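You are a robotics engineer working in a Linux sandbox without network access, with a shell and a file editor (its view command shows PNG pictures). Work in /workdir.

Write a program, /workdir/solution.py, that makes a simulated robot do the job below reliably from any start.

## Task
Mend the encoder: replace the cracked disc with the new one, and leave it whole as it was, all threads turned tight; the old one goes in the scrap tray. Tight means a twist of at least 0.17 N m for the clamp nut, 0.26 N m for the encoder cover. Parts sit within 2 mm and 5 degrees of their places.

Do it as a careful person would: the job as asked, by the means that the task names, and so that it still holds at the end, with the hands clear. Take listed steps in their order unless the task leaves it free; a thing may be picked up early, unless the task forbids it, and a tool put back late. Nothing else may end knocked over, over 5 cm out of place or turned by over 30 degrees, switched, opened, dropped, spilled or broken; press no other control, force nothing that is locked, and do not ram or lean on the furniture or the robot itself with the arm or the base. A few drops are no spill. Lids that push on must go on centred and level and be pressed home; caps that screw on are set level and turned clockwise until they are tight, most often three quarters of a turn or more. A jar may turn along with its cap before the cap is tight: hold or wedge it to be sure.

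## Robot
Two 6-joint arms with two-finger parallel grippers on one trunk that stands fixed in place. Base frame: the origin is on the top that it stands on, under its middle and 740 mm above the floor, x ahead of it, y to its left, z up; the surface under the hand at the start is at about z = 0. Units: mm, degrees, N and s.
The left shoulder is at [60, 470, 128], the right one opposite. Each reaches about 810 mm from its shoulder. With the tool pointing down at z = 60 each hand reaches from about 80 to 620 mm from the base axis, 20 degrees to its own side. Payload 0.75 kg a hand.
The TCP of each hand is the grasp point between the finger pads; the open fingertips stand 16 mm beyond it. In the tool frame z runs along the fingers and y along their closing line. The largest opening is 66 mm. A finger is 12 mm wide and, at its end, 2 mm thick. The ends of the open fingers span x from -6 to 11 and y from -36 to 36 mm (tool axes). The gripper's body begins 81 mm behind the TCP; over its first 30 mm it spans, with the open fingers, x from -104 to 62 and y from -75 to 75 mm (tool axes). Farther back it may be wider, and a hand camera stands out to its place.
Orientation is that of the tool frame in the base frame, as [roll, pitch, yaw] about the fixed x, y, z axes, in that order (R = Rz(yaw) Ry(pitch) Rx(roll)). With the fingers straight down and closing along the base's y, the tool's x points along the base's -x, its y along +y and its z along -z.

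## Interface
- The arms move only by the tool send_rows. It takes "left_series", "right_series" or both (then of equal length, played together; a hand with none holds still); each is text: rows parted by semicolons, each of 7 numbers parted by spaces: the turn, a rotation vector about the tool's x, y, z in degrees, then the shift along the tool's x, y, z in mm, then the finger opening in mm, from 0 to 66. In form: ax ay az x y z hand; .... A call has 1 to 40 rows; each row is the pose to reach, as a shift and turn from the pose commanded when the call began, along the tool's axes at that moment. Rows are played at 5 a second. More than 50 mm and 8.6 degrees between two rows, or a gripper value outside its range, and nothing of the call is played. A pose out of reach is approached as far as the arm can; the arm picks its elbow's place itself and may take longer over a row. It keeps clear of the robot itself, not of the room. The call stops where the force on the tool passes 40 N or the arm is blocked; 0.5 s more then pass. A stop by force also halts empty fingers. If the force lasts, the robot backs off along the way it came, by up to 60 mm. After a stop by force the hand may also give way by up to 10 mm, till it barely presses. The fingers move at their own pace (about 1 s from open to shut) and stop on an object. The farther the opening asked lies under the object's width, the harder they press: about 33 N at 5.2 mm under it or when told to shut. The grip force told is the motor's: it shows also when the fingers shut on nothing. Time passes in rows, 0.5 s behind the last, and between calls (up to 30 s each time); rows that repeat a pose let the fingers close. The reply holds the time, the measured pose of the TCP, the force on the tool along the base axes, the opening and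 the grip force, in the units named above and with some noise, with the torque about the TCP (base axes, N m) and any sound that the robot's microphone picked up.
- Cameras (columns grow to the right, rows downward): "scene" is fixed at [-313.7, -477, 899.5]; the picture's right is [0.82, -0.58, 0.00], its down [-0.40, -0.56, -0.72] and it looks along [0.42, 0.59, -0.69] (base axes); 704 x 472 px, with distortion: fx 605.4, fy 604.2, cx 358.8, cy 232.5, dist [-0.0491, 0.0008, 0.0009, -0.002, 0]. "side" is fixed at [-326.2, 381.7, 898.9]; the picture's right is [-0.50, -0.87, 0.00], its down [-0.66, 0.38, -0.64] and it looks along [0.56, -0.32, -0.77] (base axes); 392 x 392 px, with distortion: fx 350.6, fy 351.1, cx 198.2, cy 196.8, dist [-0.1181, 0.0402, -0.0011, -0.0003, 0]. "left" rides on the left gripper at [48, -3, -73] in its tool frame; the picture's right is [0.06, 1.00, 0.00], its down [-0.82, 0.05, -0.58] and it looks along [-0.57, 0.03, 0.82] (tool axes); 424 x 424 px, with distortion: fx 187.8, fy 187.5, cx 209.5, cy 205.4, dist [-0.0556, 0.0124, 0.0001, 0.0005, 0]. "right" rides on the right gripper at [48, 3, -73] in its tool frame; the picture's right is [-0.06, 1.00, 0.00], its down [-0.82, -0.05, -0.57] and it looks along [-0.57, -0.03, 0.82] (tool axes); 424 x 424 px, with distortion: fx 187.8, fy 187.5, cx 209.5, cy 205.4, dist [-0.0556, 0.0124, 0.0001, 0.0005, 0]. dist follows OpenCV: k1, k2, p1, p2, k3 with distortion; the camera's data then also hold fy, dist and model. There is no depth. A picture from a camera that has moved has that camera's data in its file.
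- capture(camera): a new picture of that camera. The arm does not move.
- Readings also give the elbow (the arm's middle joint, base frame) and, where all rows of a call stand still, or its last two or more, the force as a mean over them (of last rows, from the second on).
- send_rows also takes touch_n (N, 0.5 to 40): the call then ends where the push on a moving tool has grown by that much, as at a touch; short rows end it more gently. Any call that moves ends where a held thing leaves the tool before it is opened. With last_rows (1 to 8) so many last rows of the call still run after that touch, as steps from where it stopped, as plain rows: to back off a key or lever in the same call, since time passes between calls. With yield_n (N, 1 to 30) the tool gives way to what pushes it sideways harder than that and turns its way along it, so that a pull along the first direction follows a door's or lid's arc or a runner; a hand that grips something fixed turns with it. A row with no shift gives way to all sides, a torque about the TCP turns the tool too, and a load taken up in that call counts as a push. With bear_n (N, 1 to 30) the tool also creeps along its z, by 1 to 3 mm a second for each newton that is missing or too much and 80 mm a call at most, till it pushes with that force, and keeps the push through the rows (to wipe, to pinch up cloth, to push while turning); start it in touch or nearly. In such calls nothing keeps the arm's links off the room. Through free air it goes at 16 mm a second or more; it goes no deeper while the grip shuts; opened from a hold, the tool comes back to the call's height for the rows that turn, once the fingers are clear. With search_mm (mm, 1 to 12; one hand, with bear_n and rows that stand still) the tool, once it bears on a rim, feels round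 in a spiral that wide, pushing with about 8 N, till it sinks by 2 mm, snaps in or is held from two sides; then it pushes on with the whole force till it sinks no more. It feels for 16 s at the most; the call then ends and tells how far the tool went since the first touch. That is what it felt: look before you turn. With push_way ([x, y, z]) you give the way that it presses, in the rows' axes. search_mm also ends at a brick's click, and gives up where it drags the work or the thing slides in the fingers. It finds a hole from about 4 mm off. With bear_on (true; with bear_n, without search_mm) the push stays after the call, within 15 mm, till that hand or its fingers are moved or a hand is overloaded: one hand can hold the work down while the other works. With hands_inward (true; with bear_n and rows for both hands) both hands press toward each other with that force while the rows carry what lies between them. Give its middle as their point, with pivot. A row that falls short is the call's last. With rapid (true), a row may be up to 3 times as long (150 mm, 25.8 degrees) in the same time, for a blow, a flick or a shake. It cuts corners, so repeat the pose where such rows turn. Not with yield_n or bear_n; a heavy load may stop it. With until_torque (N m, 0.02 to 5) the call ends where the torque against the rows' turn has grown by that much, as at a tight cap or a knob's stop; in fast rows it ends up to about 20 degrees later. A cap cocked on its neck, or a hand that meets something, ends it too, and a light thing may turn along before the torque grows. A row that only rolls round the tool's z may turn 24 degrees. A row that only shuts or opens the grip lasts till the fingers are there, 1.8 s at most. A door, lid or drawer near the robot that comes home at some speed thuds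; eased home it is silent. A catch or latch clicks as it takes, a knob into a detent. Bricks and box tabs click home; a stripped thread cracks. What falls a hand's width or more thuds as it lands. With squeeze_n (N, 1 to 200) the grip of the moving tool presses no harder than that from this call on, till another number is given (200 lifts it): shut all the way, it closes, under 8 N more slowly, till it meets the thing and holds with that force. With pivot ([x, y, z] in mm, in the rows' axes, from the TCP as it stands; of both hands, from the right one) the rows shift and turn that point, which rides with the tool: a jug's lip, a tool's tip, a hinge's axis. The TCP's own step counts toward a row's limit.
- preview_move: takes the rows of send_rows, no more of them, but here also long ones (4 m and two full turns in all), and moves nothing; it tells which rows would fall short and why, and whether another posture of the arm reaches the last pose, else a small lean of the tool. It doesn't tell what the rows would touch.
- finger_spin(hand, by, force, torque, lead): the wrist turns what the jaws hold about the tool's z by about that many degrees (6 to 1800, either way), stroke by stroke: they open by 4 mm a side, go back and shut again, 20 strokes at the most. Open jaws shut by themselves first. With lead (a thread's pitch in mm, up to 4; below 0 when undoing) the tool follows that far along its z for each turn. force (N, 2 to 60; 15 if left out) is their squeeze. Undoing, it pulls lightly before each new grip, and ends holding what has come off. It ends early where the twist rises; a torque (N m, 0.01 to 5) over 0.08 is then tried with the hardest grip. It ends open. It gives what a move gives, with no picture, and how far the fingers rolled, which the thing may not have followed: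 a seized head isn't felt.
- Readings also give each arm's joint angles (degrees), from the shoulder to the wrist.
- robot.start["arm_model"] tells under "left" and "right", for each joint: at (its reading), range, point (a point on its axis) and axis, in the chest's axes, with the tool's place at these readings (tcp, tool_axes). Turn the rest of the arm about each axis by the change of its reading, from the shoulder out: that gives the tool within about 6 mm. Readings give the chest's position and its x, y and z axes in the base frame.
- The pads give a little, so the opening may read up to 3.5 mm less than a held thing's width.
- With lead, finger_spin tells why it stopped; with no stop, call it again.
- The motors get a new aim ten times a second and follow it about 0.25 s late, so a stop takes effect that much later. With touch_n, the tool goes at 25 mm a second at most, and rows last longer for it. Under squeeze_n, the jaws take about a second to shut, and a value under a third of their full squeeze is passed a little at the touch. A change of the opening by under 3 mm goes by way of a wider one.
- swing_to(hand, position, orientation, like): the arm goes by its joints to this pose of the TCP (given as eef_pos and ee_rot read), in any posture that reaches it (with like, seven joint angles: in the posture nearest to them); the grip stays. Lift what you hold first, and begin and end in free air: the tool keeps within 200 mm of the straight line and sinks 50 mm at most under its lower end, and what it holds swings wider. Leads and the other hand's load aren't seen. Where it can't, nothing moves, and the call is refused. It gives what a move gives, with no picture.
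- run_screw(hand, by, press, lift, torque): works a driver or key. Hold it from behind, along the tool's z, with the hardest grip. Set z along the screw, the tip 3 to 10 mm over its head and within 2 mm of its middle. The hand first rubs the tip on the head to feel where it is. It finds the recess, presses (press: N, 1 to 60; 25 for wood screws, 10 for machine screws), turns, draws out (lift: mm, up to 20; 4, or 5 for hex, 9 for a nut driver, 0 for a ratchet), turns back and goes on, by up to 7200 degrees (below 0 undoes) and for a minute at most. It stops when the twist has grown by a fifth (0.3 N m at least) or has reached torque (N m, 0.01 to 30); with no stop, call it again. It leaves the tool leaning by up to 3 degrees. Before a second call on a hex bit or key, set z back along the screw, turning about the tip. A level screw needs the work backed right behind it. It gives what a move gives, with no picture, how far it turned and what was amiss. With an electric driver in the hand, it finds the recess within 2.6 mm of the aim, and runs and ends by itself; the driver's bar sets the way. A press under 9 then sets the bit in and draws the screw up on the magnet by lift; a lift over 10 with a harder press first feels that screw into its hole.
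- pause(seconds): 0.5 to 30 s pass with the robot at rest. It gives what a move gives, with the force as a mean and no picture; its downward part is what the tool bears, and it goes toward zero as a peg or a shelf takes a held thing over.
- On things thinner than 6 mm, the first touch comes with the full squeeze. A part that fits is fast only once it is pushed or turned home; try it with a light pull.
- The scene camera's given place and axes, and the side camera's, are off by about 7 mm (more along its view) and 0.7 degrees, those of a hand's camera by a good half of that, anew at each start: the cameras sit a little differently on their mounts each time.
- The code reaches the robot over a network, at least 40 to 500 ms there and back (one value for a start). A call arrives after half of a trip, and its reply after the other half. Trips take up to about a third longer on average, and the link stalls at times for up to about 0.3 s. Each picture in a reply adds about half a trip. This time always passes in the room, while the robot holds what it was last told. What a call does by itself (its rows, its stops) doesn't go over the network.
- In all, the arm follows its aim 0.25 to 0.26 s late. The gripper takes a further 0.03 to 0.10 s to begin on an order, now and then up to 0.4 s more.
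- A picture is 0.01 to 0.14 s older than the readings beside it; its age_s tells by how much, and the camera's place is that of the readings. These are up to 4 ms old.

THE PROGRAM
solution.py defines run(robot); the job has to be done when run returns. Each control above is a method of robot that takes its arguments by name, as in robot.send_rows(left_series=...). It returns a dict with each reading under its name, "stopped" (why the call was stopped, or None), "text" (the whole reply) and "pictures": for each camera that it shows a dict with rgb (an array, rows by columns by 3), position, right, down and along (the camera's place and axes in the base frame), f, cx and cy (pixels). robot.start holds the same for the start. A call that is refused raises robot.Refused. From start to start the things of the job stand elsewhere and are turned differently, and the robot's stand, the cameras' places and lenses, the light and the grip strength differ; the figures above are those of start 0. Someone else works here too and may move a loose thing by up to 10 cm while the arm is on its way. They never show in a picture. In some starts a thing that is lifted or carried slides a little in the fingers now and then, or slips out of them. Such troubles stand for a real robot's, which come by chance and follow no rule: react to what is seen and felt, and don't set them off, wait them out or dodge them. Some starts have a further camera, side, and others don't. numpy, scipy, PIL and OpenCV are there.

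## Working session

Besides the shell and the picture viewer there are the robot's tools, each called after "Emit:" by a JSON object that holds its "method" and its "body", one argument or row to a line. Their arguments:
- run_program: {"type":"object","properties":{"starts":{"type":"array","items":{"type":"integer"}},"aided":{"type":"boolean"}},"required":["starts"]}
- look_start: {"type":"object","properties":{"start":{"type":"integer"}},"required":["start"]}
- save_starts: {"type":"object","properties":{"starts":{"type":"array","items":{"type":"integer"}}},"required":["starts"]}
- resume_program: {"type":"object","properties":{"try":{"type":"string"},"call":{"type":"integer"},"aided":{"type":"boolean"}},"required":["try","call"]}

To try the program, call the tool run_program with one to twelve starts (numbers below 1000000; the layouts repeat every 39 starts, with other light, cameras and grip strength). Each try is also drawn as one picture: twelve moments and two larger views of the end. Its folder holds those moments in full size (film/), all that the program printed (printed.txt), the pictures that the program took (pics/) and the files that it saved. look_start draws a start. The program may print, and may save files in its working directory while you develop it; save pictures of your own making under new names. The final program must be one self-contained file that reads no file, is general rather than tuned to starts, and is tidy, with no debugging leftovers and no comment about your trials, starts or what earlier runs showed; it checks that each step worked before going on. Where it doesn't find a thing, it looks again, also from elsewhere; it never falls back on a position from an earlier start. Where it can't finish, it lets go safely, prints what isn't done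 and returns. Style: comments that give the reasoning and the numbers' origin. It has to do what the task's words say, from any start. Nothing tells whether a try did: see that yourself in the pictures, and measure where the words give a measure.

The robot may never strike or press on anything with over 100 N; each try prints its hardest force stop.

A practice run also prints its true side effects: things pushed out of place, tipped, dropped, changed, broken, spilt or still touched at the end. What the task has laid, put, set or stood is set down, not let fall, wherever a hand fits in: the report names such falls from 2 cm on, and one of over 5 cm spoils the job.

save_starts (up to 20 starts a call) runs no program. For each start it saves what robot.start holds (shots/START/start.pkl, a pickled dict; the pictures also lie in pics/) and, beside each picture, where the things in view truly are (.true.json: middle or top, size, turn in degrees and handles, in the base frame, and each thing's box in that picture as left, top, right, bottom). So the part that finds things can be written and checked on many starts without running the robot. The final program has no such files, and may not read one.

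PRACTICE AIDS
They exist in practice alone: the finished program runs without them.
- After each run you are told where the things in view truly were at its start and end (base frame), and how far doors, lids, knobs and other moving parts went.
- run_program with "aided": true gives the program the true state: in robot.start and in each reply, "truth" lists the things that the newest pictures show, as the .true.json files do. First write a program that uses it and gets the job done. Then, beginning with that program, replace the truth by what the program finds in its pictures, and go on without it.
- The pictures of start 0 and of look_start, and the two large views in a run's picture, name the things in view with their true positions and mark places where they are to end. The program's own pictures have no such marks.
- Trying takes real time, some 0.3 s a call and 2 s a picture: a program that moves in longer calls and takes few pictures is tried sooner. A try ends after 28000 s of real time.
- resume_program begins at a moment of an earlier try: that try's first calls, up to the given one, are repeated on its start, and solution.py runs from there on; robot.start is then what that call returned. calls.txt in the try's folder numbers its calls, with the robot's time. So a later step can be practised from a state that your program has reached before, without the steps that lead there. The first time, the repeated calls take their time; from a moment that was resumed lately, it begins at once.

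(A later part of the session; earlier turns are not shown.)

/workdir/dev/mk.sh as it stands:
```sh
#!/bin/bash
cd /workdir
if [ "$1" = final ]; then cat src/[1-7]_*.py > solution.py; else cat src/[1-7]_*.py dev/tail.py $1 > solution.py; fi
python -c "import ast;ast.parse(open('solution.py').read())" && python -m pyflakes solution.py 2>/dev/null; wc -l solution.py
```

Emit:
{"method": "run_program", "body": {
  "starts": [200,201,202,203,204,205,206,207,208,209,210,211]
}}

```text
start 200: the program ran to its end; ended at 650 s after 395 calls; force stops 0; side effects: none; picture: runs/051_start200/film.png
truly, at the start (base frame, mm): new disc middle [115.0, 226.0, 15.0], turned 73.0 degrees; encoder cover middle [175.0, 140.0, 82.0], turned -90.0 degrees; encoder scrap top [215.0, -90.0, 4.0], turned -90.0 degrees; leaflet middle [382.0, 221.0, 133.0], turned -83.0 degrees; card tray left back ear middle [234.0, -558.0, 2.0], turned to 0.0 degrees (shut 90.0, open 0.0); card tray left inner wall middle [145.0, -488.0, 2.0], turned to 0.0 degrees (shut 90.0, open 0.0); leaflet middle [474.0, -680.0, 133.0], turned -90.0 degrees; card tray left wall top middle [145.0, -520.0, 2.0], turned to 0.0 degrees (shut 90.0, open 0.0); card tray left outer wall middle [145.0, -552.0, 2.0], turned to 0.0 degrees (shut 90.0, open 0.0); card tray back wall middle [236.0, -680.0, 2.0], turned to 0.0 degrees (shut 90.0, open 0.0); card tray left front ear middle [56.0, -558.0, 2.0], turned to 0.0 degrees (shut 90.0, open 0.0); card tray middle [145.0, -680.0, 2.0], turned -90.0 degrees; disc carrier middle [56.0, 242.0, 11.0], turned -111.0 degrees; blue impeller middle [50.0, -320.0, 23.0], turned -79.0 degrees; red impeller middle [320.0, -770.0, 23.0], turned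 -90.0 degrees
truly, at the end (base frame, mm): new disc middle [175.0, 140.0, 76.0], turned 87.0 degrees; encoder cover middle [175.0, 140.0, 82.0], turned 13.0 degrees; cracked disc middle [215.0, -74.0, 12.0], turned -91.0 degrees; encoder scrap top [215.0, -90.0, 4.0], turned -90.0 degrees; leaflet middle [382.0, 221.0, 133.0], turned -83.0 degrees; disc carrier middle [56.0, 242.0, 11.0], turned -110.0 degrees; card tray left back ear middle [234.0, -558.0, 2.0], turned to 0.0 degrees (shut 90.0, open 0.0); card tray left inner wall middle [145.0, -488.0, 2.0], turned to 0.0 degrees (shut 90.0, open 0.0); leaflet middle [474.0, -680.0, 133.0], turned -90.0 degrees; card tray left wall top middle [145.0, -520.0, 2.0], turned to 0.0 degrees (shut 90.0, open 0.0); card tray left outer wall middle [145.0, -552.0, 2.0], turned to 0.0 degrees (shut 90.0, open 0.0); card tray back wall middle [236.0, -680.0, 2.0], turned to 0.0 degrees (shut 90.0, open 0.0); card tray left front ear middle [56.0, -558.0, 2.0], turned to 0.0 degrees (shut 90.0, open 0.0); card tray middle [145.0, -680.0, 2.0], turned -90.0 degrees; blue impeller middle [50.0, -320.0, 23.0], turned -79.0 degrees; red impeller middle [320.0, -770.0, 23.0], turned -90.0 degrees
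truly, parts that move: card tray left back ear turns from 90 (shut) to 0 (open) degrees: 0 at the start, 0 to 0 on the way, 0 at the end; card tray left inner wall turns from 90 (shut) to 0 (open) degrees: 0 at the start, 0 to 0 on the way, 0 at the end; card tray left wall top turns from 90 (shut) to 0 (open) degrees: 0 at the start, 0 to 0 on the way, 0 at the end; card tray left outer wall turns from 90 (shut) to 0 (open) degrees: 0 at the start, 0 to 0 on the way, 0 at the end; card tray back wall turns from 90 (shut) to 0 (open) degrees: 0 at the start, 0 to 0 on the way, 0 at the end; card tray left front ear turns from 90 (shut) to 0 (open) degrees: 0 at the start, 0 to 0 on the way, 0 at the end
The clamp nut is turned to 0.35 N m.
The cover is turned to 0.39 N m.
Done.

start 201: the program ran to its end; ended at 489 s after 276 calls; force stops 0; side effects: encoder nut is still touched; picture: runs/051_start201/film.png
truly, at the start (base frame, mm): new disc middle [190.0, 371.0, 17.0], turned 167.0 degrees; encoder cover middle [175.0, 140.0, 82.0], turned -90.0 degrees; encoder scrap top [215.0, -90.0, 4.0], turned -90.0 degrees; card tray left back ear middle [234.0, -558.0, 2.0], turned to 0.0 degrees (shut 90.0, open 0.0); disc carrier middle [217.0, 393.0, 11.0], turned -64.0 degrees; card tray left inner wall middle [145.0, -488.0, 2.0], turned to 0.0 degrees (shut 90.0, open 0.0); leaflet middle [474.0, -680.0, 133.0], turned -90.0 degrees; card tray left wall top middle [145.0, -520.0, 2.0], turned to 0.0 degrees (shut 90.0, open 0.0); card tray left outer wall middle [145.0, -552.0, 2.0], turned to 0.0 degrees (shut 90.0, open 0.0); card tray back wall middle [236.0, -680.0, 2.0], turned to 0.0 degrees (shut 90.0, open 0.0); card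 tray middle [145.0, -680.0, 2.0], turned -90.0 degrees; blue impeller middle [50.0, -320.0, 23.0], turned -79.0 degrees; red impeller middle [320.0, -770.0, 23.0], turned -90.0 degrees; leaflet middle [401.0, 87.0, 133.0], turned -95.0 degrees
truly, at the end (base frame, mm): new disc middle [175.0, 140.0, 76.0], turned 114.0 degrees; clamp nut middle [182.0, 131.0, 167.0], turned 47.0 degrees; encoder cover middle [31.0, 187.0, 28.0], turned 148.0 degrees; cracked disc middle [212.0, -71.0, 12.0], turned -93.0 degrees; encoder scrap top [215.0, -90.0, 4.0], turned -90.0 degrees; leaflet middle [401.0, 87.0, 133.0], turned -95.0 degrees; scrap tray middle [215.0, -90.0, 12.0], turned -90.0 degrees; disc carrier middle [217.0, 393.0, 11.0], turned -64.0 degrees; card tray left back ear middle [234.0, -558.0, 2.0], turned to 0.0 degrees (shut 90.0, open 0.0); card tray left inner wall middle [145.0, -488.0, 2.0], turned to 0.0 degrees (shut 90.0, open 0.0); leaflet middle [474.0, -680.0, 133.0], turned -90.0 degrees; card tray left wall top middle [145.0, -520.0, 2.0], turned to 0.0 degrees (shut 90.0, open 0.0); card tray left outer wall middle [145.0, -552.0, 2.0], turned to 0.0 degrees (shut 90.0, open 0.0); card tray back wall middle [236.0, -680.0, 2.0], turned to 0.0 degrees (shut 90.0, open 0.0); card tray middle [145.0, -680.0, 2.0], turned -90.0 degrees; blue impeller middle [50.0, -320.0, 23.0], turned -79.0 degrees
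truly, parts that move: card tray left back ear turns from 90 (shut) to 0 (open) degrees: 0 at the start, 0 to 0 on the way, 0 at the end; card tray left inner wall turns from 90 (shut) to 0 (open) degrees: 0 at the start, 0 to 0 on the way, 0 at the end; card tray left wall top turns from 90 (shut) to 0 (open) degrees: 0 at the start, 0 to 0 on the way, 0 at the end; card tray left outer wall turns from 90 (shut) to 0 (open) degrees: 0 at the start, 0 to 0 on the way, 0 at the end; card tray back wall turns from 90 (shut) to 0 (open) degrees: 0 at the start, 0 to 0 on the way, 0 at the end
Mishap: the cover slipped out of the fingers.
Mishap: the clamp nut slipped out of the fingers.
Mishap: the arm was held up: something is in its way.
Mishap: the clamp nut didn't slide on.
Mishap: there is no room for the clamp nut.
Mishap: there is no room for the clamp nut.
Mishap: there is no room for the clamp nut.
Mishap: there is no room for the clamp nut.
Mishap: there is no room for the clamp nut.
Mishap: there is no room for the clamp nut.
Mishap: there is no room for the clamp nut.
Mishap: there is no room for the clamp nut.
Mishap: there is no room for the clamp nut.
Mishap: there is no room for the clamp nut.
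Mishap: there is no room for the clamp nut.
Mishap: there is no room for the clamp nut.
Mishap: there is no room for the clamp nut.
Mishap: there is no room for the clamp nut.
Not done: screw on the clamp nut, screw on the cover, get the hand clear.

start 202: the program ran to its end; ended at 730 s after 428 calls; force stops 0; side effects: none; picture: runs/051_start202/film.png
truly, at the start (base frame, mm): new disc middle [232.0, 418.0, 8.0], turned -12.0 degrees; encoder cover middle [175.0, 190.0, 82.0], turned -90.0 degrees; encoder scrap top [215.0, -40.0, 4.0], turned -90.0 degrees; leaflet middle [430.0, 284.0, 133.0], turned -84.0 degrees; card tray left back ear middle [234.0, -508.0, 2.0], turned to 0.0 degrees (shut 90.0, open 0.0); leaflet middle [474.0, -630.0, 133.0], turned -90.0 degrees; card tray left wall top middle [145.0, -470.0, 2.0], turned to 0.0 degrees (shut 90.0, open 0.0); card tray left inner wall middle [145.0, -438.0, 2.0], turned to 0.0 degrees (shut 90.0, open 0.0); card tray left outer wall middle [145.0, -502.0, 2.0], turned to 0.0 degrees (shut 90.0, open 0.0); card tray back wall middle [236.0, -630.0, 2.0], turned to 0.0 degrees (shut 90.0, open 0.0); disc carrier middle [145.0, 390.0, 11.0], turned -90.0 degrees; card tray middle [145.0, -630.0, 2.0], turned -90.0 degrees; red impeller middle [320.0, -720.0, 23.0], turned -90.0 degrees; card tray right back ear middle [234.0, -752.0, 2.0], turned to 0.0 degrees (shut 90.0, open 0.0); card tray front wall middle [54.0, -630.0, 2.0], turned to 0.0 degrees (shut 90.0, open 0.0); blue impeller middle [50.0, -270.0, 23.0], turned -79.0 degrees
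truly, at the end (base frame, mm): new disc middle [175.0, 190.0, 76.0], turned -65.0 degrees; encoder cover middle [175.0, 190.0, 82.0], turned -3.0 degrees; cracked disc middle [215.0, -29.0, 12.0], turned -101.0 degrees; encoder scrap top [215.0, -40.0, 4.0], turned -90.0 degrees; disc carrier middle [145.0, 390.0, 11.0], turned -90.0 degrees; card tray left back ear middle [234.0, -508.0, 2.0], turned to 0.0 degrees (shut 90.0, open 0.0); leaflet middle [430.0, 284.0, 133.0], turned -84.0 degrees; leaflet middle [474.0, -630.0, 133.0], turned -90.0 degrees; card tray left wall top middle [145.0, -470.0, 2.0], turned to 0.0 degrees (shut 90.0, open 0.0); card tray left inner wall middle [145.0, -438.0, 2.0], turned to 0.0 degrees (shut 90.0, open 0.0); card tray left outer wall middle [145.0, -502.0, 2.0], turned to 0.0 degrees (shut 90.0, open 0.0); card tray back wall middle [236.0, -630.0, 2.0], turned to 0.0 degrees (shut 90.0, open 0.0); card tray middle [145.0, -630.0, 2.0], turned -90.0 degrees; red impeller middle [320.0, -720.0, 23.0], turned -90.0 degrees; card tray right back ear middle [234.0, -752.0, 2.0], turned to 0.0 degrees (shut 90.0, open 0.0); card tray front wall middle [54.0, -630.0, 2.0], turned to 0.0 degrees (shut 90.0, open 0.0)
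truly, parts that move: card tray left back ear turns from 90 (shut) to 0 (open) degrees: 0 at the start, 0 to 0 on the way, 0 at the end; card tray left wall top turns from 90 (shut) to 0 (open) degrees: 0 at the start, 0 to 0 on the way, 0 at the end; card tray left inner wall turns from 90 (shut) to 0 (open) degrees: 0 at the start, 0 to 0 on the way, 0 at the end; card tray left outer wall turns from 90 (shut) to 0 (open) degrees: 0 at the start, 0 to 0 on the way, 0 at the end; card tray back wall turns from 90 (shut) to 0 (open) degrees: 0 at the start, 0 to 0 on the way, 0 at the end; card tray right back ear turns from 90 (shut) to 0 (open) degrees: 0 at the start, 0 to 0 on the way, 0 at the end; card tray front wall turns from 90 (shut) to 0 (open) degrees: 0 at the start, 0 to 0 on the way, 0 at the end
Mishap: the clamp nut is no longer where it was.
The clamp nut is turned to 0.29 N m.
Mishap: the cover slipped out of the fingers.
The cover is turned to 0.47 N m.
Done.

start 203: the program ran to its end; ended at 826 s after 429 calls; force stops 0; side effects: none; picture: runs/051_start203/film.png
truly, at the start (base frame, mm): new disc middle [59.0, 242.0, 8.0], turned -97.0 degrees; encoder cover middle [125.0, 140.0, 82.0], turned -90.0 degrees; encoder scrap top [165.0, -90.0, 4.0], turned -90.0 degrees; leaflet middle [299.0, 249.0, 133.0], turned -90.0 degrees; leaflet middle [424.0, -680.0, 133.0], turned -90.0 degrees; card tray left back ear middle [184.0, -558.0, 2.0], turned to 0.0 degrees (shut 90.0, open 0.0); card tray left outer wall middle [95.0, -552.0, 2.0], turned to 0.0 degrees (shut 90.0, open 0.0); card tray back wall middle [186.0, -680.0, 2.0], turned to 0.0 degrees (shut 90.0, open 0.0); disc carrier middle [95.0,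 340.0, 11.0], turned -90.0 degrees; red impeller middle [270.0, -770.0, 23.0], turned -90.0 degrees; card tray middle [95.0, -680.0, 2.0], turned -90.0 degrees; card tray left front ear middle [6.0, -558.0, 2.0], turned to 0.0 degrees (shut 90.0, open 0.0)
truly, at the end (base frame, mm): new disc middle [125.0, 140.0, 76.0], turned -56.0 degrees; encoder cover middle [125.0, 140.0, 82.0], turned 45.0 degrees; cracked disc middle [163.0, -81.0, 12.0], turned -90.0 degrees; encoder scrap top [165.0, -90.0, 4.0], turned -90.0 degrees; leaflet middle [299.0, 249.0, 133.0], turned -90.0 degrees; disc carrier middle [95.0, 340.0, 11.0], turned -90.0 degrees; leaflet middle [424.0, -680.0, 133.0], turned -90.0 degrees; card tray left back ear middle [184.0, -558.0, 2.0], turned to 0.0 degrees (shut 90.0, open 0.0); card tray left outer wall middle [95.0, -552.0, 2.0], turned to 0.0 degrees (shut 90.0, open 0.0); card tray back wall middle [186.0, -680.0, 2.0], turned to 0.0 degrees (shut 90.0, open 0.0); red impeller middle [270.0, -770.0, 23.0], turned -90.0 degrees; card tray middle [95.0, -680.0, 2.0], turned -90.0 degrees; card tray left front ear middle [6.0, -558.0, 2.0], turned to 0.0 degrees (shut 90.0, open 0.0)
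truly, parts that move: card tray left back ear turns from 90 (shut) to 0 (open) degrees: 0 at the start, 0 to 0 on the way, 0 at the end; card tray left outer wall turns from 90 (shut) to 0 (open) degrees: 0 at the start, 0 to 0 on the way, 0 at the end; card tray back wall turns from 90 (shut) to 0 (open) degrees: 0 at the start, 0 to 0 on the way, 0 at the end; card tray left front ear turns from 90 (shut) to 0 (open) degrees: 0 at the start, 0 to 0 on the way, 0 at the end
The clamp nut is turned to 0.28 N m.
Mishap: the cover slipped out of the fingers.
Mishap: the cover slipped out of the fingers.
The cover is turned to 0.47 N m.
Done.

start 204: the program ran to its end; ended at 707 s after 446 calls; force stops 0; side effects: none; picture: runs/051_start204/film.png
truly, at the start (base frame, mm): new disc middle [-6.0, 344.0, 8.0], turned 3.0 degrees; encoder cover middle [175.0, 140.0, 82.0], turned -90.0 degrees; encoder scrap top [215.0, -90.0, 4.0], turned -90.0 degrees; card tray left back ear middle [234.0, -558.0, 2.0], turned to 0.0 degrees (shut 90.0, open 0.0); leaflet middle [417.0, 233.0, 133.0], turned -102.0 degrees; card tray left inner wall middle [145.0, -488.0, 2.0], turned to 0.0 degrees (shut 90.0, open 0.0); leaflet middle [474.0, -680.0, 133.0], turned -90.0 degrees; card tray left wall top middle [145.0, -520.0, 2.0], turned to 0.0 degrees (shut 90.0, open 0.0); card tray left outer wall middle [145.0, -552.0, 2.0], turned to 0.0 degrees (shut 90.0, open 0.0); card tray back wall middle [236.0, -680.0, 2.0], turned to 0.0 degrees (shut 90.0, open 0.0); disc carrier middle [69.0, 358.0, 11.0], turned -58.0 degrees; card tray middle [145.0, -680.0, 2.0], turned -90.0 degrees; blue impeller middle [50.0, -320.0, 23.0], turned -79.0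 degrees; red impeller middle [320.0, -770.0, 23.0], turned -90.0 degrees; blue plug middle [80.0, 708.0, 7.0], turned 1.0 degrees
truly, at the end (base frame, mm): new disc middle [175.0, 140.0, 76.0], turned 77.0 degrees; encoder cover middle [175.0, 140.0, 82.0], turned 24.0 degrees; cracked disc middle [214.0, -73.0, 12.0], turned -93.0 degrees; encoder scrap top [215.0, -90.0, 4.0], turned -90.0 degrees; disc carrier middle [69.0, 358.0, 11.0], turned -58.0 degrees; leaflet middle [417.0, 233.0, 133.0], turned -102.0 degrees; card tray left back ear middle [234.0, -558.0, 2.0], turned to 0.0 degrees (shut 90.0, open 0.0); card tray left inner wall middle [145.0, -488.0, 2.0], turned to 0.0 degrees (shut 90.0, open 0.0); leaflet middle [474.0, -680.0, 133.0], turned -90.0 degrees; card tray left wall top middle [145.0, -520.0, 2.0], turned to 0.0 degrees (shut 90.0, open 0.0); card tray left outer wall middle [145.0, -552.0, 2.0], turned to 0.0 degrees (shut 90.0, open 0.0); card tray back wall middle [236.0, -680.0, 2.0], turned to 0.0 degrees (shut 90.0, open 0.0); card tray middle [145.0, -680.0, 2.0], turned -90.0 degrees; blue impeller middle [50.0, -320.0, 23.0], turned -79.0 degrees; red impeller middle [320.0, -770.0, 23.0], turned -90.0 degrees
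truly, parts that move: card tray left back ear turns from 90 (shut) to 0 (open) degrees: 0 at the start, 0 to 0 on the way, 0 at the end; card tray left inner wall turns from 90 (shut) to 0 (open) degrees: 0 at the start, 0 to 0 on the way, 0 at the end; card tray left wall top turns from 90 (shut) to 0 (open) degrees: 0 at the start, 0 to 0 on the way, 0 at the end; card tray left outer wall turns from 90 (shut) to 0 (open) degrees: 0 at the start, 0 to 0 on the way, 0 at the end; card tray back wall turns from 90 (shut) to 0 (open) degrees: 0 at the start, 0 to 0 on the way, 0 at the end
Mishap: the new disc is no longer where it was.
The clamp nut is turned to 0.27 N m.
The cover is turned to 0.49 N m.
Done.

start 205: the program ran to its end; ended at 773 s after 445 calls; force stops 0; side effects: none; picture: runs/051_start205/film.png
truly, at the start (base frame, mm): new disc middle [40.0, 339.0, 14.0], turned 69.0 degrees; encoder cover middle [175.0, 140.0, 82.0], turned -90.0 degrees; encoder scrap top [215.0, -90.0, 4.0], turned -90.0 degrees; card tray left back ear middle [234.0, -558.0, 2.0], turned to 0.0 degrees (shut 90.0, open 0.0); card tray left inner wall middle [145.0, -488.0, 2.0], turned to 0.0 degrees (shut 90.0, open 0.0); leaflet middle [474.0, -680.0, 133.0], turned -90.0 degrees; card tray left wall top middle [145.0, -520.0, 2.0], turned to 0.0 degrees (shut 90.0, open 0.0); card tray left outer wall middle [145.0, -552.0, 2.0], turned to 0.0 degrees (shut 90.0, open 0.0); card tray back wall middle [236.0, -680.0, 2.0], turned to 0.0 degrees (shut 90.0, open 0.0); card tray middle [145.0, -680.0, 2.0], turned -90.0 degrees; disc carrier middle [38.0, 287.0, 11.0], turned -87.0 degrees; blue impeller middle [50.0, -320.0, 23.0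], turned -79.0 degrees; red impeller middle [320.0, -770.0, 23.0], turned -90.0 degrees; leaflet middle [418.0, 55.0, 133.0], turned -90.0 degrees
truly, at the end (base frame, mm): new disc middle [175.0, 140.0, 76.0], turned 87.0 degrees; encoder cover middle [175.0, 140.0, 82.0], turned 30.0 degrees; cracked disc middle [214.0, -75.0, 12.0], turned -94.0 degrees; encoder scrap top [215.0, -90.0, 4.0], turned -90.0 degrees; disc carrier middle [38.0, 287.0, 11.0], turned -87.0 degrees; card tray left back ear middle [234.0, -558.0, 2.0], turned to 0.0 degrees (shut 90.0, open 0.0); card tray left inner wall middle [145.0, -488.0, 2.0], turned to 0.0 degrees (shut 90.0, open 0.0); leaflet middle [474.0, -680.0, 133.0], turned -90.0 degrees; card tray left wall top middle [145.0, -520.0, 2.0], turned to 0.0 degrees (shut 90.0, open 0.0); card tray left outer wall middle [145.0, -552.0, 2.0], turned to 0.0 degrees (shut 90.0, open 0.0); card tray back wall middle [236.0, -680.0, 2.0], turned to 0.0 degrees (shut 90.0, open 0.0); card tray middle [145.0, -680.0, 2.0], turned -90.0 degrees; leaflet middle [418.0, 55.0, 133.0], turned -90.0 degrees; blue impeller middle [50.0, -320.0, 23.0], turned -79.0 degrees; red impeller middle [320.0, -770.0, 23.0], turned -90.0 degrees
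truly, parts that move: card tray left back ear turns from 90 (shut) to 0 (open) degrees: 0 at the start, 0 to 0 on the way, 0 at the end; card tray left inner wall turns from 90 (shut) to 0 (open) degrees: 0 at the start, 0 to 0 on the way, 0 at the end; card tray left wall top turns from 90 (shut) to 0 (open) degrees: 0 at the start, 0 to 0 on the way, 0 at the end; card tray left outer wall turns from 90 (shut) to 0 (open) degrees: 0 at the start, 0 to 0 on the way, 0 at the end; card tray back wall turns from 90 (shut) to 0 (open) degrees: 0 at the start, 0 to 0 on the way, 0 at the end
Mishap: the new disc has slid in the fingers.
The clamp nut is turned to 0.26 N m.
Mishap: the cover is no longer where it was.
The cover is turned to 0.45 N m.
Done.

start 206: the program ran to its end; ended at 619 s after 371 calls; force stops 0; side effects: none; picture: runs/051_start206/film.png
truly, at the start (base frame, mm): new disc middle [195.0, 267.0, 13.0], turned -113.0 degrees; encoder cover middle [175.0, 140.0, 82.0], turned -90.0 degrees; encoder scrap top [215.0, -90.0, 4.0], turned -90.0 degrees; leaflet middle [400.0, 257.0, 133.0], turned -82.0 degrees; card tray left back ear middle [234.0, -558.0, 2.0], turned to 0.0 degrees (shut 90.0, open 0.0); card tray left inner wall middle [145.0, -488.0, 2.0], turned to 0.0 degrees (shut 90.0, open 0.0); leaflet middle [474.0, -680.0, 133.0], turned -90.0 degrees; card tray left wall top middle [145.0, -520.0, 2.0], turned to 0.0 degrees (shut 90.0, open 0.0); card tray left outer wall middle [145.0, -552.0, 2.0], turned to 0.0 degrees (shut 90.0, open 0.0); disc carrier middle [149.0, 304.0, 11.0], turned -94.0 degrees; card tray back wall middle [236.0, -680.0, 2.0], turned to 0.0 degrees (shut 90.0, open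 0.0); card tray middle [145.0, -680.0, 2.0], turned -90.0 degrees; blue impeller middle [50.0, -320.0, 23.0], turned -79.0 degrees; red impeller middle [320.0, -770.0, 23.0], turned -90.0 degrees
truly, at the end (base frame, mm): new disc middle [175.0, 140.0, 76.0], turned -148.0 degrees; encoder cover middle [175.0, 140.0, 82.0], turned 23.0 degrees; cracked disc middle [215.0, -75.0, 12.0], turned -94.0 degrees; encoder scrap top [215.0, -90.0, 4.0], turned -90.0 degrees; disc carrier middle [149.0, 304.0, 11.0], turned -94.0 degrees; leaflet middle [400.0, 257.0, 133.0], turned -82.0 degrees; card tray left back ear middle [234.0, -558.0, 2.0], turned to 0.0 degrees (shut 90.0, open 0.0); card tray left inner wall middle [145.0, -488.0, 2.0], turned to 0.0 degrees (shut 90.0, open 0.0); leaflet middle [474.0, -680.0, 133.0], turned -90.0 degrees; card tray left wall top middle [145.0, -520.0, 2.0], turned to 0.0 degrees (shut 90.0, open 0.0); card tray left outer wall middle [145.0, -552.0, 2.0], turned to 0.0 degrees (shut 90.0, open 0.0); card tray back wall middle [236.0, -680.0, 2.0], turned to 0.0 degrees (shut 90.0, open 0.0); card tray middle [145.0, -680.0, 2.0], turned -90.0 degrees; blue impeller middle [50.0, -320.0, 23.0], turned -79.0 degrees; red impeller middle [320.0, -770.0, 23.0], turned -90.0 degrees
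truly, parts that move: card tray left back ear turns from 90 (shut) to 0 (open) degrees: 0 at the start, 0 to 0 on the way, 0 at the end; card tray left inner wall turns from 90 (shut) to 0 (open) degrees: 0 at the start, 0 to 0 on the way, 0 at the end; card tray left wall top turns from 90 (shut) to 0 (open) degrees: 0 at the start, 0 to 0 on the way, 0 at the end; card tray left outer wall turns from 90 (shut) to 0 (open) degrees: 0 at the start, 0 to 0 on the way, 0 at the end; card tray back wall turns from 90 (shut) to 0 (open) degrees: 0 at the start, 0 to 0 on the way, 0 at the end
The clamp nut is turned to 0.26 N m.
The cover is turned to 0.49 N m.
Done.

start 207: the program ran to its end; ended at 767 s after 391 calls; force stops 0; side effects: none; picture: runs/051_start207/film.png
truly, at the start (base frame, mm): new disc middle [209.0, 324.0, 17.0], turned -72.0 degrees; encoder cover middle [175.0, 140.0, 82.0], turned -90.0 degrees; encoder scrap top [215.0, -90.0, 4.0], turned -90.0 degrees; disc carrier middle [244.0, 324.0, 11.0], turned -98.0 degrees; card tray left back ear middle [234.0, -558.0, 2.0], turned to 0.0 degrees (shut 90.0, open 0.0); card tray left inner wall middle [145.0, -488.0, 2.0], turned to 0.0 degrees (shut 90.0, open 0.0); card tray left wall top middle [145.0, -520.0, 2.0], turned to 0.0 degrees (shut 90.0, open 0.0); leaflet middle [474.0, -680.0, 133.0], turned -90.0 degrees; leaflet middle [422.0, 73.0, 133.0], turned -95.0 degrees; card tray left outer wall middle [145.0, -552.0, 2.0], turned to 0.0 degrees (shut 90.0, open 0.0); card tray back wall middle [236.0, -680.0, 2.0], turned to 0.0 degrees (shut 90.0, open 0.0); card tray middle [145.0, -680.0, 2.0], turned -90.0 degrees; red impeller middle [320.0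, -770.0, 23.0], turned -90.0 degrees
truly, at the end (base frame, mm): new disc middle [175.0, 140.0, 76.0], turned -101.0 degrees; encoder cover middle [175.0, 140.0, 82.0], turned 23.0 degrees; cracked disc middle [214.0, -76.0, 12.0], turned -93.0 degrees; encoder scrap top [215.0, -91.0, 4.0], turned -90.0 degrees; disc carrier middle [244.0, 324.0, 11.0], turned -98.0 degrees; card tray left back ear middle [234.0, -558.0, 2.0], turned to 0.0 degrees (shut 90.0, open 0.0); card tray left inner wall middle [145.0, -488.0, 2.0], turned to 0.0 degrees (shut 90.0, open 0.0); leaflet middle [474.0, -680.0, 133.0], turned -90.0 degrees; card tray left wall top middle [145.0, -520.0, 2.0], turned to 0.0 degrees (shut 90.0, open 0.0); card tray left outer wall middle [145.0, -552.0, 2.0], turned to 0.0 degrees (shut 90.0, open 0.0); card tray back wall middle [236.0, -680.0, 2.0], turned to 0.0 degrees (shut 90.0, open 0.0); card tray middle [145.0, -680.0, 2.0], turned -90.0 degrees; leaflet middle [422.0, 73.0, 133.0], turned -95.0 degrees; red impeller middle [320.0, -770.0, 23.0], turned -90.0 degrees
truly, parts that move: card tray left back ear turns from 90 (shut) to 0 (open) degrees: 0 at the start, 0 to 0 on the way, 0 at the end; card tray left inner wall turns from 90 (shut) to 0 (open) degrees: 0 at the start, 0 to 0 on the way, 0 at the end; card tray left wall top turns from 90 (shut) to 0 (open) degrees: 0 at the start, 0 to 0 on the way, 0 at the end; card tray left outer wall turns from 90 (shut) to 0 (open) degrees: 0 at the start, 0 to 0 on the way, 0 at the end; card tray back wall turns from 90 (shut) to 0 (open) degrees: 0 at the start, 0 to 0 on the way, 0 at the end
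The clamp nut is turned to 0.24 N m.
The cover is turned to 0.47 N m.
Done.

start 208: the program ran to its end; ended at 644 s after 407 calls; force stops 0; side effects: none; picture: runs/051_start208/film.png
truly, at the start (base frame, mm): new disc middle [173.0, 290.0, 12.0], turned 76.0 degrees; encoder cover middle [175.0, 140.0, 82.0], turned -90.0 degrees; encoder scrap top [215.0, -90.0, 4.0], turned -90.0 degrees; leaflet middle [458.0, 267.0, 133.0], turned -92.0 degrees; card tray left back ear middle [234.0, -558.0, 2.0], turned to 0.0 degrees (shut 90.0, open 0.0); disc carrier middle [149.0, 347.0, 11.0], turned -74.0 degrees; card tray left inner wall middle [145.0, -488.0, 2.0], turned to 0.0 degrees (shut 90.0, open 0.0); leaflet middle [474.0, -680.0, 133.0], turned -90.0 degrees; card tray left wall top middle [145.0, -520.0, 2.0], turned to 0.0 degrees (shut 90.0, open 0.0); card tray left outer wall middle [145.0, -552.0, 2.0], turned to 0.0 degrees (shut 90.0, open 0.0); card tray back wall middle [236.0, -680.0, 2.0], turned to 0.0 degrees (shut 90.0, open 0.0); card tray middle [145.0, -680.0, 2.0], turned -90.0 degrees; blue impeller middle [50.0, -320.0, 23.0], turned -79.0 degrees; red impeller middle [320.0, -770.0, 23.0], turned -90.0 degrees
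truly, at the end (base frame, mm): new disc middle [175.0, 140.0, 76.0], turned 72.0 degrees; encoder cover middle [175.0, 140.0, 82.0], turned 28.0 degrees; cracked disc middle [215.0, -73.0, 12.0], turned -93.0 degrees; encoder scrap top [215.0, -90.0, 4.0], turned -90.0 degrees; disc carrier middle [149.0, 347.0, 11.0], turned -74.0 degrees; card tray left back ear middle [234.0, -558.0, 2.0], turned to 0.0 degrees (shut 90.0, open 0.0); leaflet middle [458.0, 267.0, 133.0], turned -92.0 degrees; card tray left inner wall middle [145.0, -488.0, 2.0], turned to 0.0 degrees (shut 90.0, open 0.0); leaflet middle [474.0, -680.0, 133.0], turned -90.0 degrees; card tray left wall top middle [145.0, -520.0, 2.0], turned to 0.0 degrees (shut 90.0, open 0.0); card tray left outer wall middle [145.0, -552.0, 2.0], turned to 0.0 degrees (shut 90.0, open 0.0); card tray back wall middle [236.0, -680.0, 2.0], turned to 0.0 degrees (shut 90.0, open 0.0); card tray middle [145.0, -680.0, 2.0], turned -90.0 degrees; blue impeller middle [50.0, -320.0, 23.0], turned -79.0 degrees; red impeller middle [320.0, -770.0, 23.0], turned -90.0 degrees
truly, parts that move: card tray left back ear turns from 90 (shut) to 0 (open) degrees: 0 at the start, 0 to 0 on the way, 0 at the end; card tray left inner wall turns from 90 (shut) to 0 (open) degrees: 0 at the start, 0 to 0 on the way, 0 at the end; card tray left wall top turns from 90 (shut) to 0 (open) degrees: 0 at the start, 0 to 0 on the way, 0 at the end; card tray left outer wall turns from 90 (shut) to 0 (open) degrees: 0 at the start, 0 to 0 on the way, 0 at the end; card tray back wall turns from 90 (shut) to 0 (open) degrees: 0 at the start, 0 to 0 on the way, 0 at the end
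The clamp nut is turned to 0.27 N m.
The cover is turned to 0.41 N m.
Done.

start 209: the program ran to its end; ended at 697 s after 417 calls; force stops 0; side effects: none; picture: runs/051_start209/film.png
truly, at the start (base frame, mm): new disc middle [208.0, 423.0, 12.0], turned -165.0 degrees; encoder cover middle [175.0, 140.0, 82.0], turned -90.0 degrees; encoder scrap top [215.0, -90.0, 4.0], turned -90.0 degrees; leaflet middle [382.0, 250.0, 133.0], turned -88.0 degrees; disc carrier middle [196.0, 362.0, 11.0], turned -69.0 degrees; card tray left back ear middle [234.0, -558.0, 2.0], turned to 0.0 degrees (shut 90.0, open 0.0); card tray left inner wall middle [145.0, -488.0, 2.0], turned to 0.0 degrees (shut 90.0, open 0.0); leaflet middle [474.0, -680.0, 133.0], turned -90.0 degrees; card tray left wall top middle [145.0, -520.0, 2.0], turned to 0.0 degrees (shut 90.0, open 0.0); card tray left outer wall middle [145.0, -552.0, 2.0], turned to 0.0 degrees (shut 90.0, open 0.0); card tray back wall middle [236.0, -680.0, 2.0], turned to 0.0 degrees (shut 90.0, open 0.0); card tray middle [145.0, -680.0, 2.0], turned -90.0 degrees; blue impeller middle [50.0, -320.0, 23.0], turned -79.0 degrees; red impeller middle [320.0, -770.0, 23.0], turned -90.0 degrees
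truly, at the end (base frame, mm): new disc middle [175.0, 140.0, 76.0], turned 142.0 degrees; encoder cover middle [175.0, 140.0, 82.0], turned 23.0 degrees; cracked disc middle [212.0, -74.0, 12.0], turned -92.0 degrees; encoder scrap top [215.0, -91.0, 4.0], turned -90.0 degrees; disc carrier middle [196.0, 362.0, 11.0], turned -69.0 degrees; leaflet middle [382.0, 250.0, 133.0], turned -88.0 degrees; card tray left back ear middle [234.0, -558.0, 2.0], turned to 0.0 degrees (shut 90.0, open 0.0); card tray left inner wall middle [145.0, -488.0, 2.0], turned to 0.0 degrees (shut 90.0, open 0.0); leaflet middle [474.0, -680.0, 133.0], turned -90.0 degrees; card tray left wall top middle [145.0, -520.0, 2.0], turned to 0.0 degrees (shut 90.0, open 0.0); card tray left outer wall middle [145.0, -552.0, 2.0], turned to 0.0 degrees (shut 90.0, open 0.0); card tray back wall middle [236.0, -680.0, 2.0], turned to 0.0 degrees (shut 90.0, open 0.0); card tray middle [145.0, -680.0, 2.0], turned -90.0 degrees; blue impeller middle [50.0, -320.0, 23.0], turned -79.0 degrees; red impeller middle [320.0, -770.0, 23.0], turned -90.0 degrees
truly, parts that move: card tray left back ear turns from 90 (shut) to 0 (open) degrees: 0 at the start, 0 to 0 on the way, 0 at the end; card tray left inner wall turns from 90 (shut) to 0 (open) degrees: 0 at the start, 0 to 0 on the way, 0 at the end; card tray left wall top turns from 90 (shut) to 0 (open) degrees: 0 at the start, 0 to 0 on the way, 0 at the end; card tray left outer wall turns from 90 (shut) to 0 (open) degrees: 0 at the start, 0 to 0 on the way, 0 at the end; card tray back wall turns from 90 (shut) to 0 (open) degrees: 0 at the start, 0 to 0 on the way, 0 at the end
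The clamp nut is turned to 0.27 N m.
The cover is turned to 0.47 N m.
Done.

start 210: the program ran to its end; ended at 701 s after 444 calls; force stops 0; side effects: none; picture: runs/051_start210/film.png
truly, at the start (base frame, mm): new disc middle [226.0, 253.0, 8.0], turned 87.0 degrees; encoder cover middle [175.0, 140.0, 82.0], turned -90.0 degrees; encoder scrap top [215.0, -90.0, 4.0], turned -90.0 degrees; card tray left back ear middle [234.0, -558.0, 2.0], turned to 0.0 degrees (shut 90.0, open 0.0); leaflet middle [407.0, 229.0, 133.0], turned -90.0 degrees; card tray left inner wall middle [145.0, -488.0, 2.0], turned to 0.0 degrees (shut 90.0, open 0.0); card tray left wall top middle [145.0, -520.0, 2.0], turned to 0.0 degrees (shut 90.0, open 0.0); leaflet middle [474.0, -680.0, 133.0], turned -90.0 degrees; card tray left outer wall middle [145.0, -552.0, 2.0], turned to 0.0 degrees (shut 90.0, open 0.0); disc carrier middle [145.0, 340.0, 11.0], turned -90.0 degrees; card tray back wall middle [236.0, -680.0, 2.0], turned to 0.0 degrees (shut 90.0, open 0.0); card tray middle [145.0, -680.0, 2.0], turned -90.0 degrees; blue impeller middle [50.0, -320.0, 23.0], turned -79.0 degrees; red impeller middle [320.0, -770.0, 23.0], turned -90.0 degrees
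truly, at the end (base frame, mm): new disc middle [175.0, 140.0, 76.0], turned 67.0 degrees; encoder cover middle [175.0, 140.0, 82.0], turned 30.0 degrees; cracked disc middle [213.0, -75.0, 12.0], turned -93.0 degrees; encoder scrap top [215.0, -90.0, 4.0], turned -90.0 degrees; disc carrier middle [145.0, 340.0, 11.0], turned -90.0 degrees; leaflet middle [407.0, 229.0, 133.0], turned -90.0 degrees; card tray left back ear middle [234.0, -558.0, 2.0], turned to 0.0 degrees (shut 90.0, open 0.0); card tray left inner wall middle [145.0, -488.0, 2.0], turned to 0.0 degrees (shut 90.0, open 0.0); leaflet middle [474.0, -680.0, 133.0], turned -90.0 degrees; card tray left wall top middle [145.0, -520.0, 2.0], turned to 0.0 degrees (shut 90.0, open 0.0); card tray left outer wall middle [145.0, -552.0, 2.0], turned to 0.0 degrees (shut 90.0, open 0.0); card tray back wall middle [236.0, -680.0, 2.0], turned to 0.0 degrees (shut 90.0, open 0.0); card tray middle [145.0, -680.0, 2.0], turned -90.0 degrees; blue impeller middle [50.0, -320.0, 23.0], turned -79.0 degrees; red impeller middle [320.0, -770.0, 23.0], turned -90.0 degrees
truly, parts that move: card tray left back ear turns from 90 (shut) to 0 (open) degrees: 0 at the start, 0 to 0 on the way, 0 at the end; card tray left inner wall turns from 90 (shut) to 0 (open) degrees: 0 at the start, 0 to 0 on the way, 0 at the end; card tray left wall top turns from 90 (shut) to 0 (open) degrees: 0 at the start, 0 to 0 on the way, 0 at the end; card tray left outer wall turns from 90 (shut) to 0 (open) degrees: 0 at the start, 0 to 0 on the way, 0 at the end; card tray back wall turns from 90 (shut) to 0 (open) degrees: 0 at the start, 0 to 0 on the way, 0 at the end
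The clamp nut is turned to 0.29 N m.
The cover is turned to 0.08 N m.
Mishap: the cover isn't tight.
The cover is turned to 0.41 N m.
Done.

start 211: the program ran to its end; ended at 575 s after 349 calls; force stops 0; side effects: none; picture: runs/051_start211/film.png
truly, at the start (base frame, mm): new disc middle [136.0, 240.0, 8.0], turned -38.0 degrees; encoder cover middle [175.0, 140.0, 82.0], turned -90.0 degrees; encoder scrap top [215.0, -90.0, 4.0], turned -90.0 degrees; leaflet middle [393.0, 252.0, 133.0], turned -97.0 degrees; card tray left back ear middle [234.0, -558.0, 2.0], turned to 0.0 degrees (shut 90.0, open 0.0); disc carrier middle [145.0, 340.0, 11.0], turned -90.0 degrees; card tray left inner wall middle [145.0, -488.0, 2.0], turned to 0.0 degrees (shut 90.0, open 0.0); card tray left wall top middle [145.0, -520.0, 2.0], turned to 0.0 degrees (shut 90.0, open 0.0); leaflet middle [474.0, -680.0, 133.0], turned -90.0 degrees; card tray left outer wall middle [145.0, -552.0, 2.0], turned to 0.0 degrees (shut 90.0, open 0.0); card tray back wall middle [236.0, -680.0, 2.0], turned to 0.0 degrees (shut 90.0, open 0.0); card tray left front ear middle [56.0, -558.0, 2.0], turned to 0.0 degrees (shut 90.0, open 0.0); card tray middle [145.0, -680.0, 2.0], turned -90.0 degrees; blue impeller middle [50.0, -320.0, 23.0], turned -79.0 degrees; red impeller middle [320.0, -770.0, 23.0], turned -90.0 degrees
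truly, at the end (base frame, mm): new disc middle [175.0, 140.0, 76.0], turned -68.0 degrees; encoder cover middle [175.0, 140.0, 82.0], turned 23.0 degrees; cracked disc middle [215.0, -75.0, 12.0], turned -93.0 degrees; encoder scrap top [215.0, -90.0, 4.0], turned -90.0 degrees; disc carrier middle [145.0, 340.0, 11.0], turned -90.0 degrees; leaflet middle [393.0, 252.0, 133.0], turned -97.0 degrees; card tray left back ear middle [234.0, -558.0, 2.0], turned to 0.0 degrees (shut 90.0, open 0.0); card tray left inner wall middle [145.0, -488.0, 2.0], turned to 0.0 degrees (shut 90.0, open 0.0); card tray left wall top middle [145.0, -520.0, 2.0], turned to 0.0 degrees (shut 90.0, open 0.0); leaflet middle [474.0, -680.0, 133.0], turned -90.0 degrees; card tray left outer wall middle [145.0, -552.0, 2.0], turned to 0.0 degrees (shut 90.0, open 0.0); card tray back wall middle [236.0, -680.0, 2.0], turned to 0.0 degrees (shut 90.0, open 0.0); card tray left front ear middle [56.0, -558.0, 2.0], turned to 0.0 degrees (shut 90.0, open 0.0); card tray middle [145.0, -680.0, 2.0], turned -90.0 degrees; blue impeller middle [50.0, -320.0, 23.0], turned -79.0 degrees; red impeller middle [320.0, -770.0, 23.0], turned -90.0 degrees
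truly, parts that move: card tray left back ear turns from 90 (shut) to 0 (open) degrees: 0 at the start, 0 to 0 on the way, 0 at the end; card tray left inner wall turns from 90 (shut) to 0 (open) degrees: 0 at the start, 0 to 0 on the way, 0 at the end; card tray left wall top turns from 90 (shut) to 0 (open) degrees: 0 at the start, 0 to 0 on the way, 0 at the end; card tray left outer wall turns from 90 (shut) to 0 (open) degrees: 0 at the start, 0 to 0 on the way, 0 at the end; card tray back wall turns from 90 (shut) to 0 (open) degrees: 0 at the start, 0 to 0 on the way, 0 at the end; card tray left front ear turns from 90 (shut) to 0 (open) degrees: 0 at the start, 0 to 0 on the way, 0 at the end
The clamp nut is turned to 0.31 N m.
The cover is turned to 0.47 N m.
Done.
```

```bash
cd /workdir; cp solution.py dev/solution_051.py; ls runs/051_start201; ls runs/051_start201/pics | tail -8; tail -62 runs/051_start201/calls.txt | cut -c1-150 | awk 'NR<=50'
```

```text
calls.txt
film
film.png
pics
printed.txt
solution.py
308_left.json
308_left.png
311_left.json
311_left.png
315_left.json
315_left.png
318_left.json
318_left.png
215 388.3 s capture
216 390.4 s send_rows
217 391.6 s send_rows
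218 391.8 s capture
219 393.5 s send_rows
220 393.7 s capture
221 395.5 s send_rows
222 396.7 s send_rows
223 396.9 s capture
224 398.6 s send_rows
225 398.8 s capture
226 403.2 s send_rows
227 404.8 s send_rows
228 404.9 s capture
229 406.7 s send_rows
230 407.7 s send_rows
231 407.9 s capture
232 409.1 s send_rows
233 411.1 s send_rows
234 412.7 s send_rows
235 414.2 s send_rows
236 416.6 s send_rows
237 416.8 s capture
238 420.9 s send_rows
239 421.1 s capture
240 422.6 s preview_move
241 427.2 s send_rows
242 429.5 s send_rows
243 430.9 s send_rows
244 433.2 s send_rows
245 435.1 s send_rows
246 436.4 s send_rows
247 439.5 s send_rows
248 439.6 s capture
249 443.7 s send_rows
250 444.0 s capture
251 445.8 s preview_move
252 448.9 s send_rows
253 449.0 s capture
254 454.0 s send_rows
255 454.1 s capture
256 455.9 s send_rows
257 458.0 s send_rows
258 460.4 s send_rows
259 460.6 s capture
260 463.1 s send_rows
261 465.5 s send_rows
262 466.8 s send_rows
263 466.9 s capture
264 468.7 s send_rows
```

View /workdir/runs/051_start201/film.png

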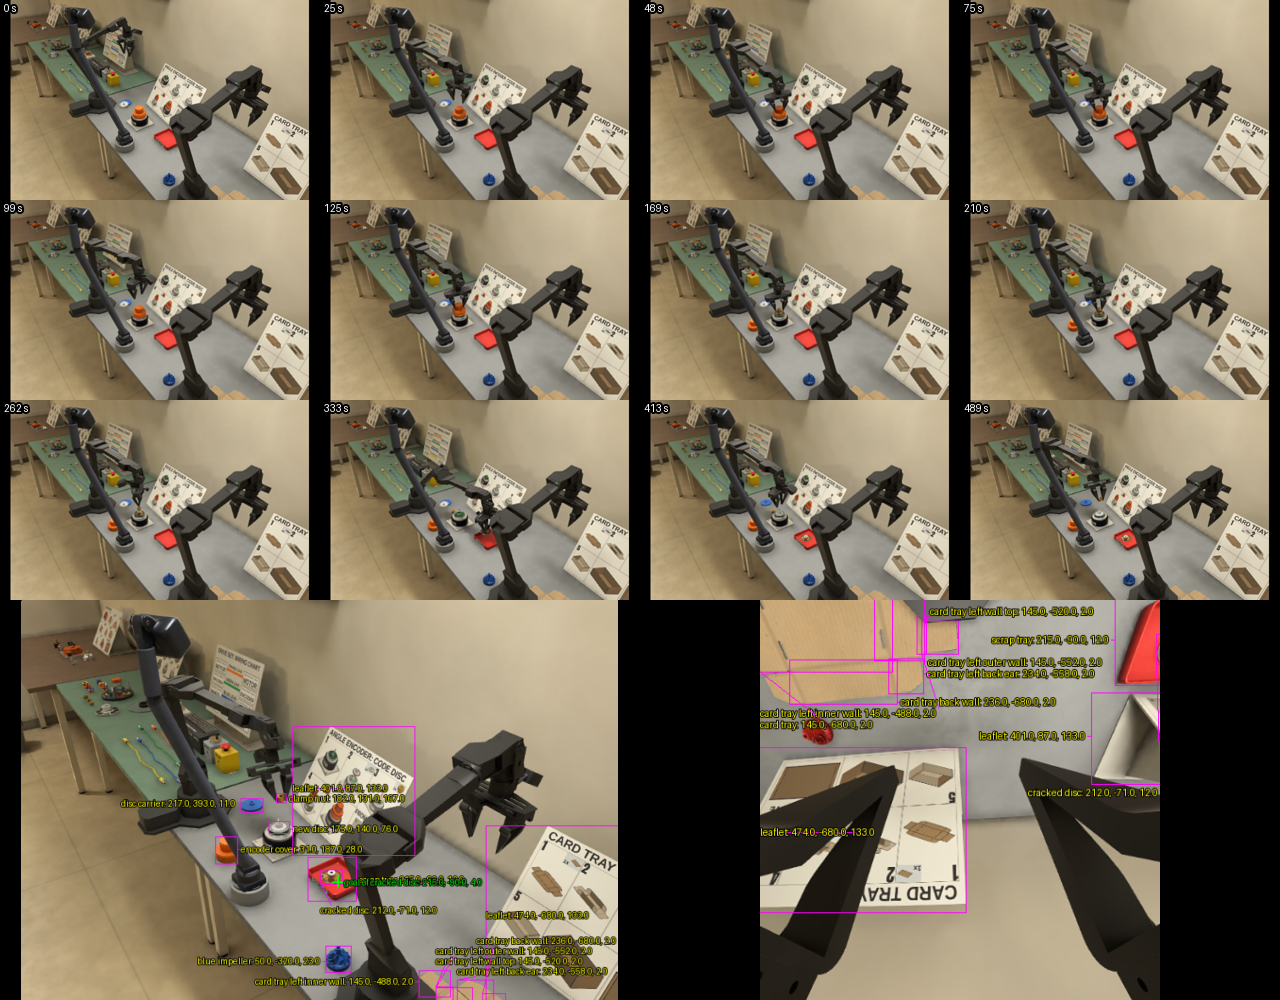

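```bash
cd /workdir; tail -14 runs/051_start201/calls.txt | cut -c1-100; python - <<'EOF'
import glob,cv2,numpy as np
fs=sorted(glob.glob('/workdir/runs/051_start201/pics/*_left.png'))[-6:]
ims=[cv2.resize(cv2.imread(f)[90:290,110:310],None,fx=2,fy=2,interpolation=cv2.INTER_CUBIC) for f in fs]
for i,f in zip(ims,fs): cv2.putText(i,f[-12:-4],(4,16),0,0.6,(0,255,255),2)
cv2.imwrite('/tmp/m.png',np.vstack([np.hstack(ims[:3]),np.hstack(ims[3:])]))
EOF
dev/mk.sh
```

```text
263 466.9 s capture
264 468.7 s send_rows
265 468.8 s capture
266 472.8 s send_rows
267 474.1 s send_rows
268 474.2 s capture
269 476.6 s send_rows
270 478.2 s send_rows
271 480.2 s send_rows
272 480.4 s capture
273 485.1 s send_rows
274 485.2 s capture
275 487.7 s send_rows
276 489.1 s send_rows
1798 solution.py
```

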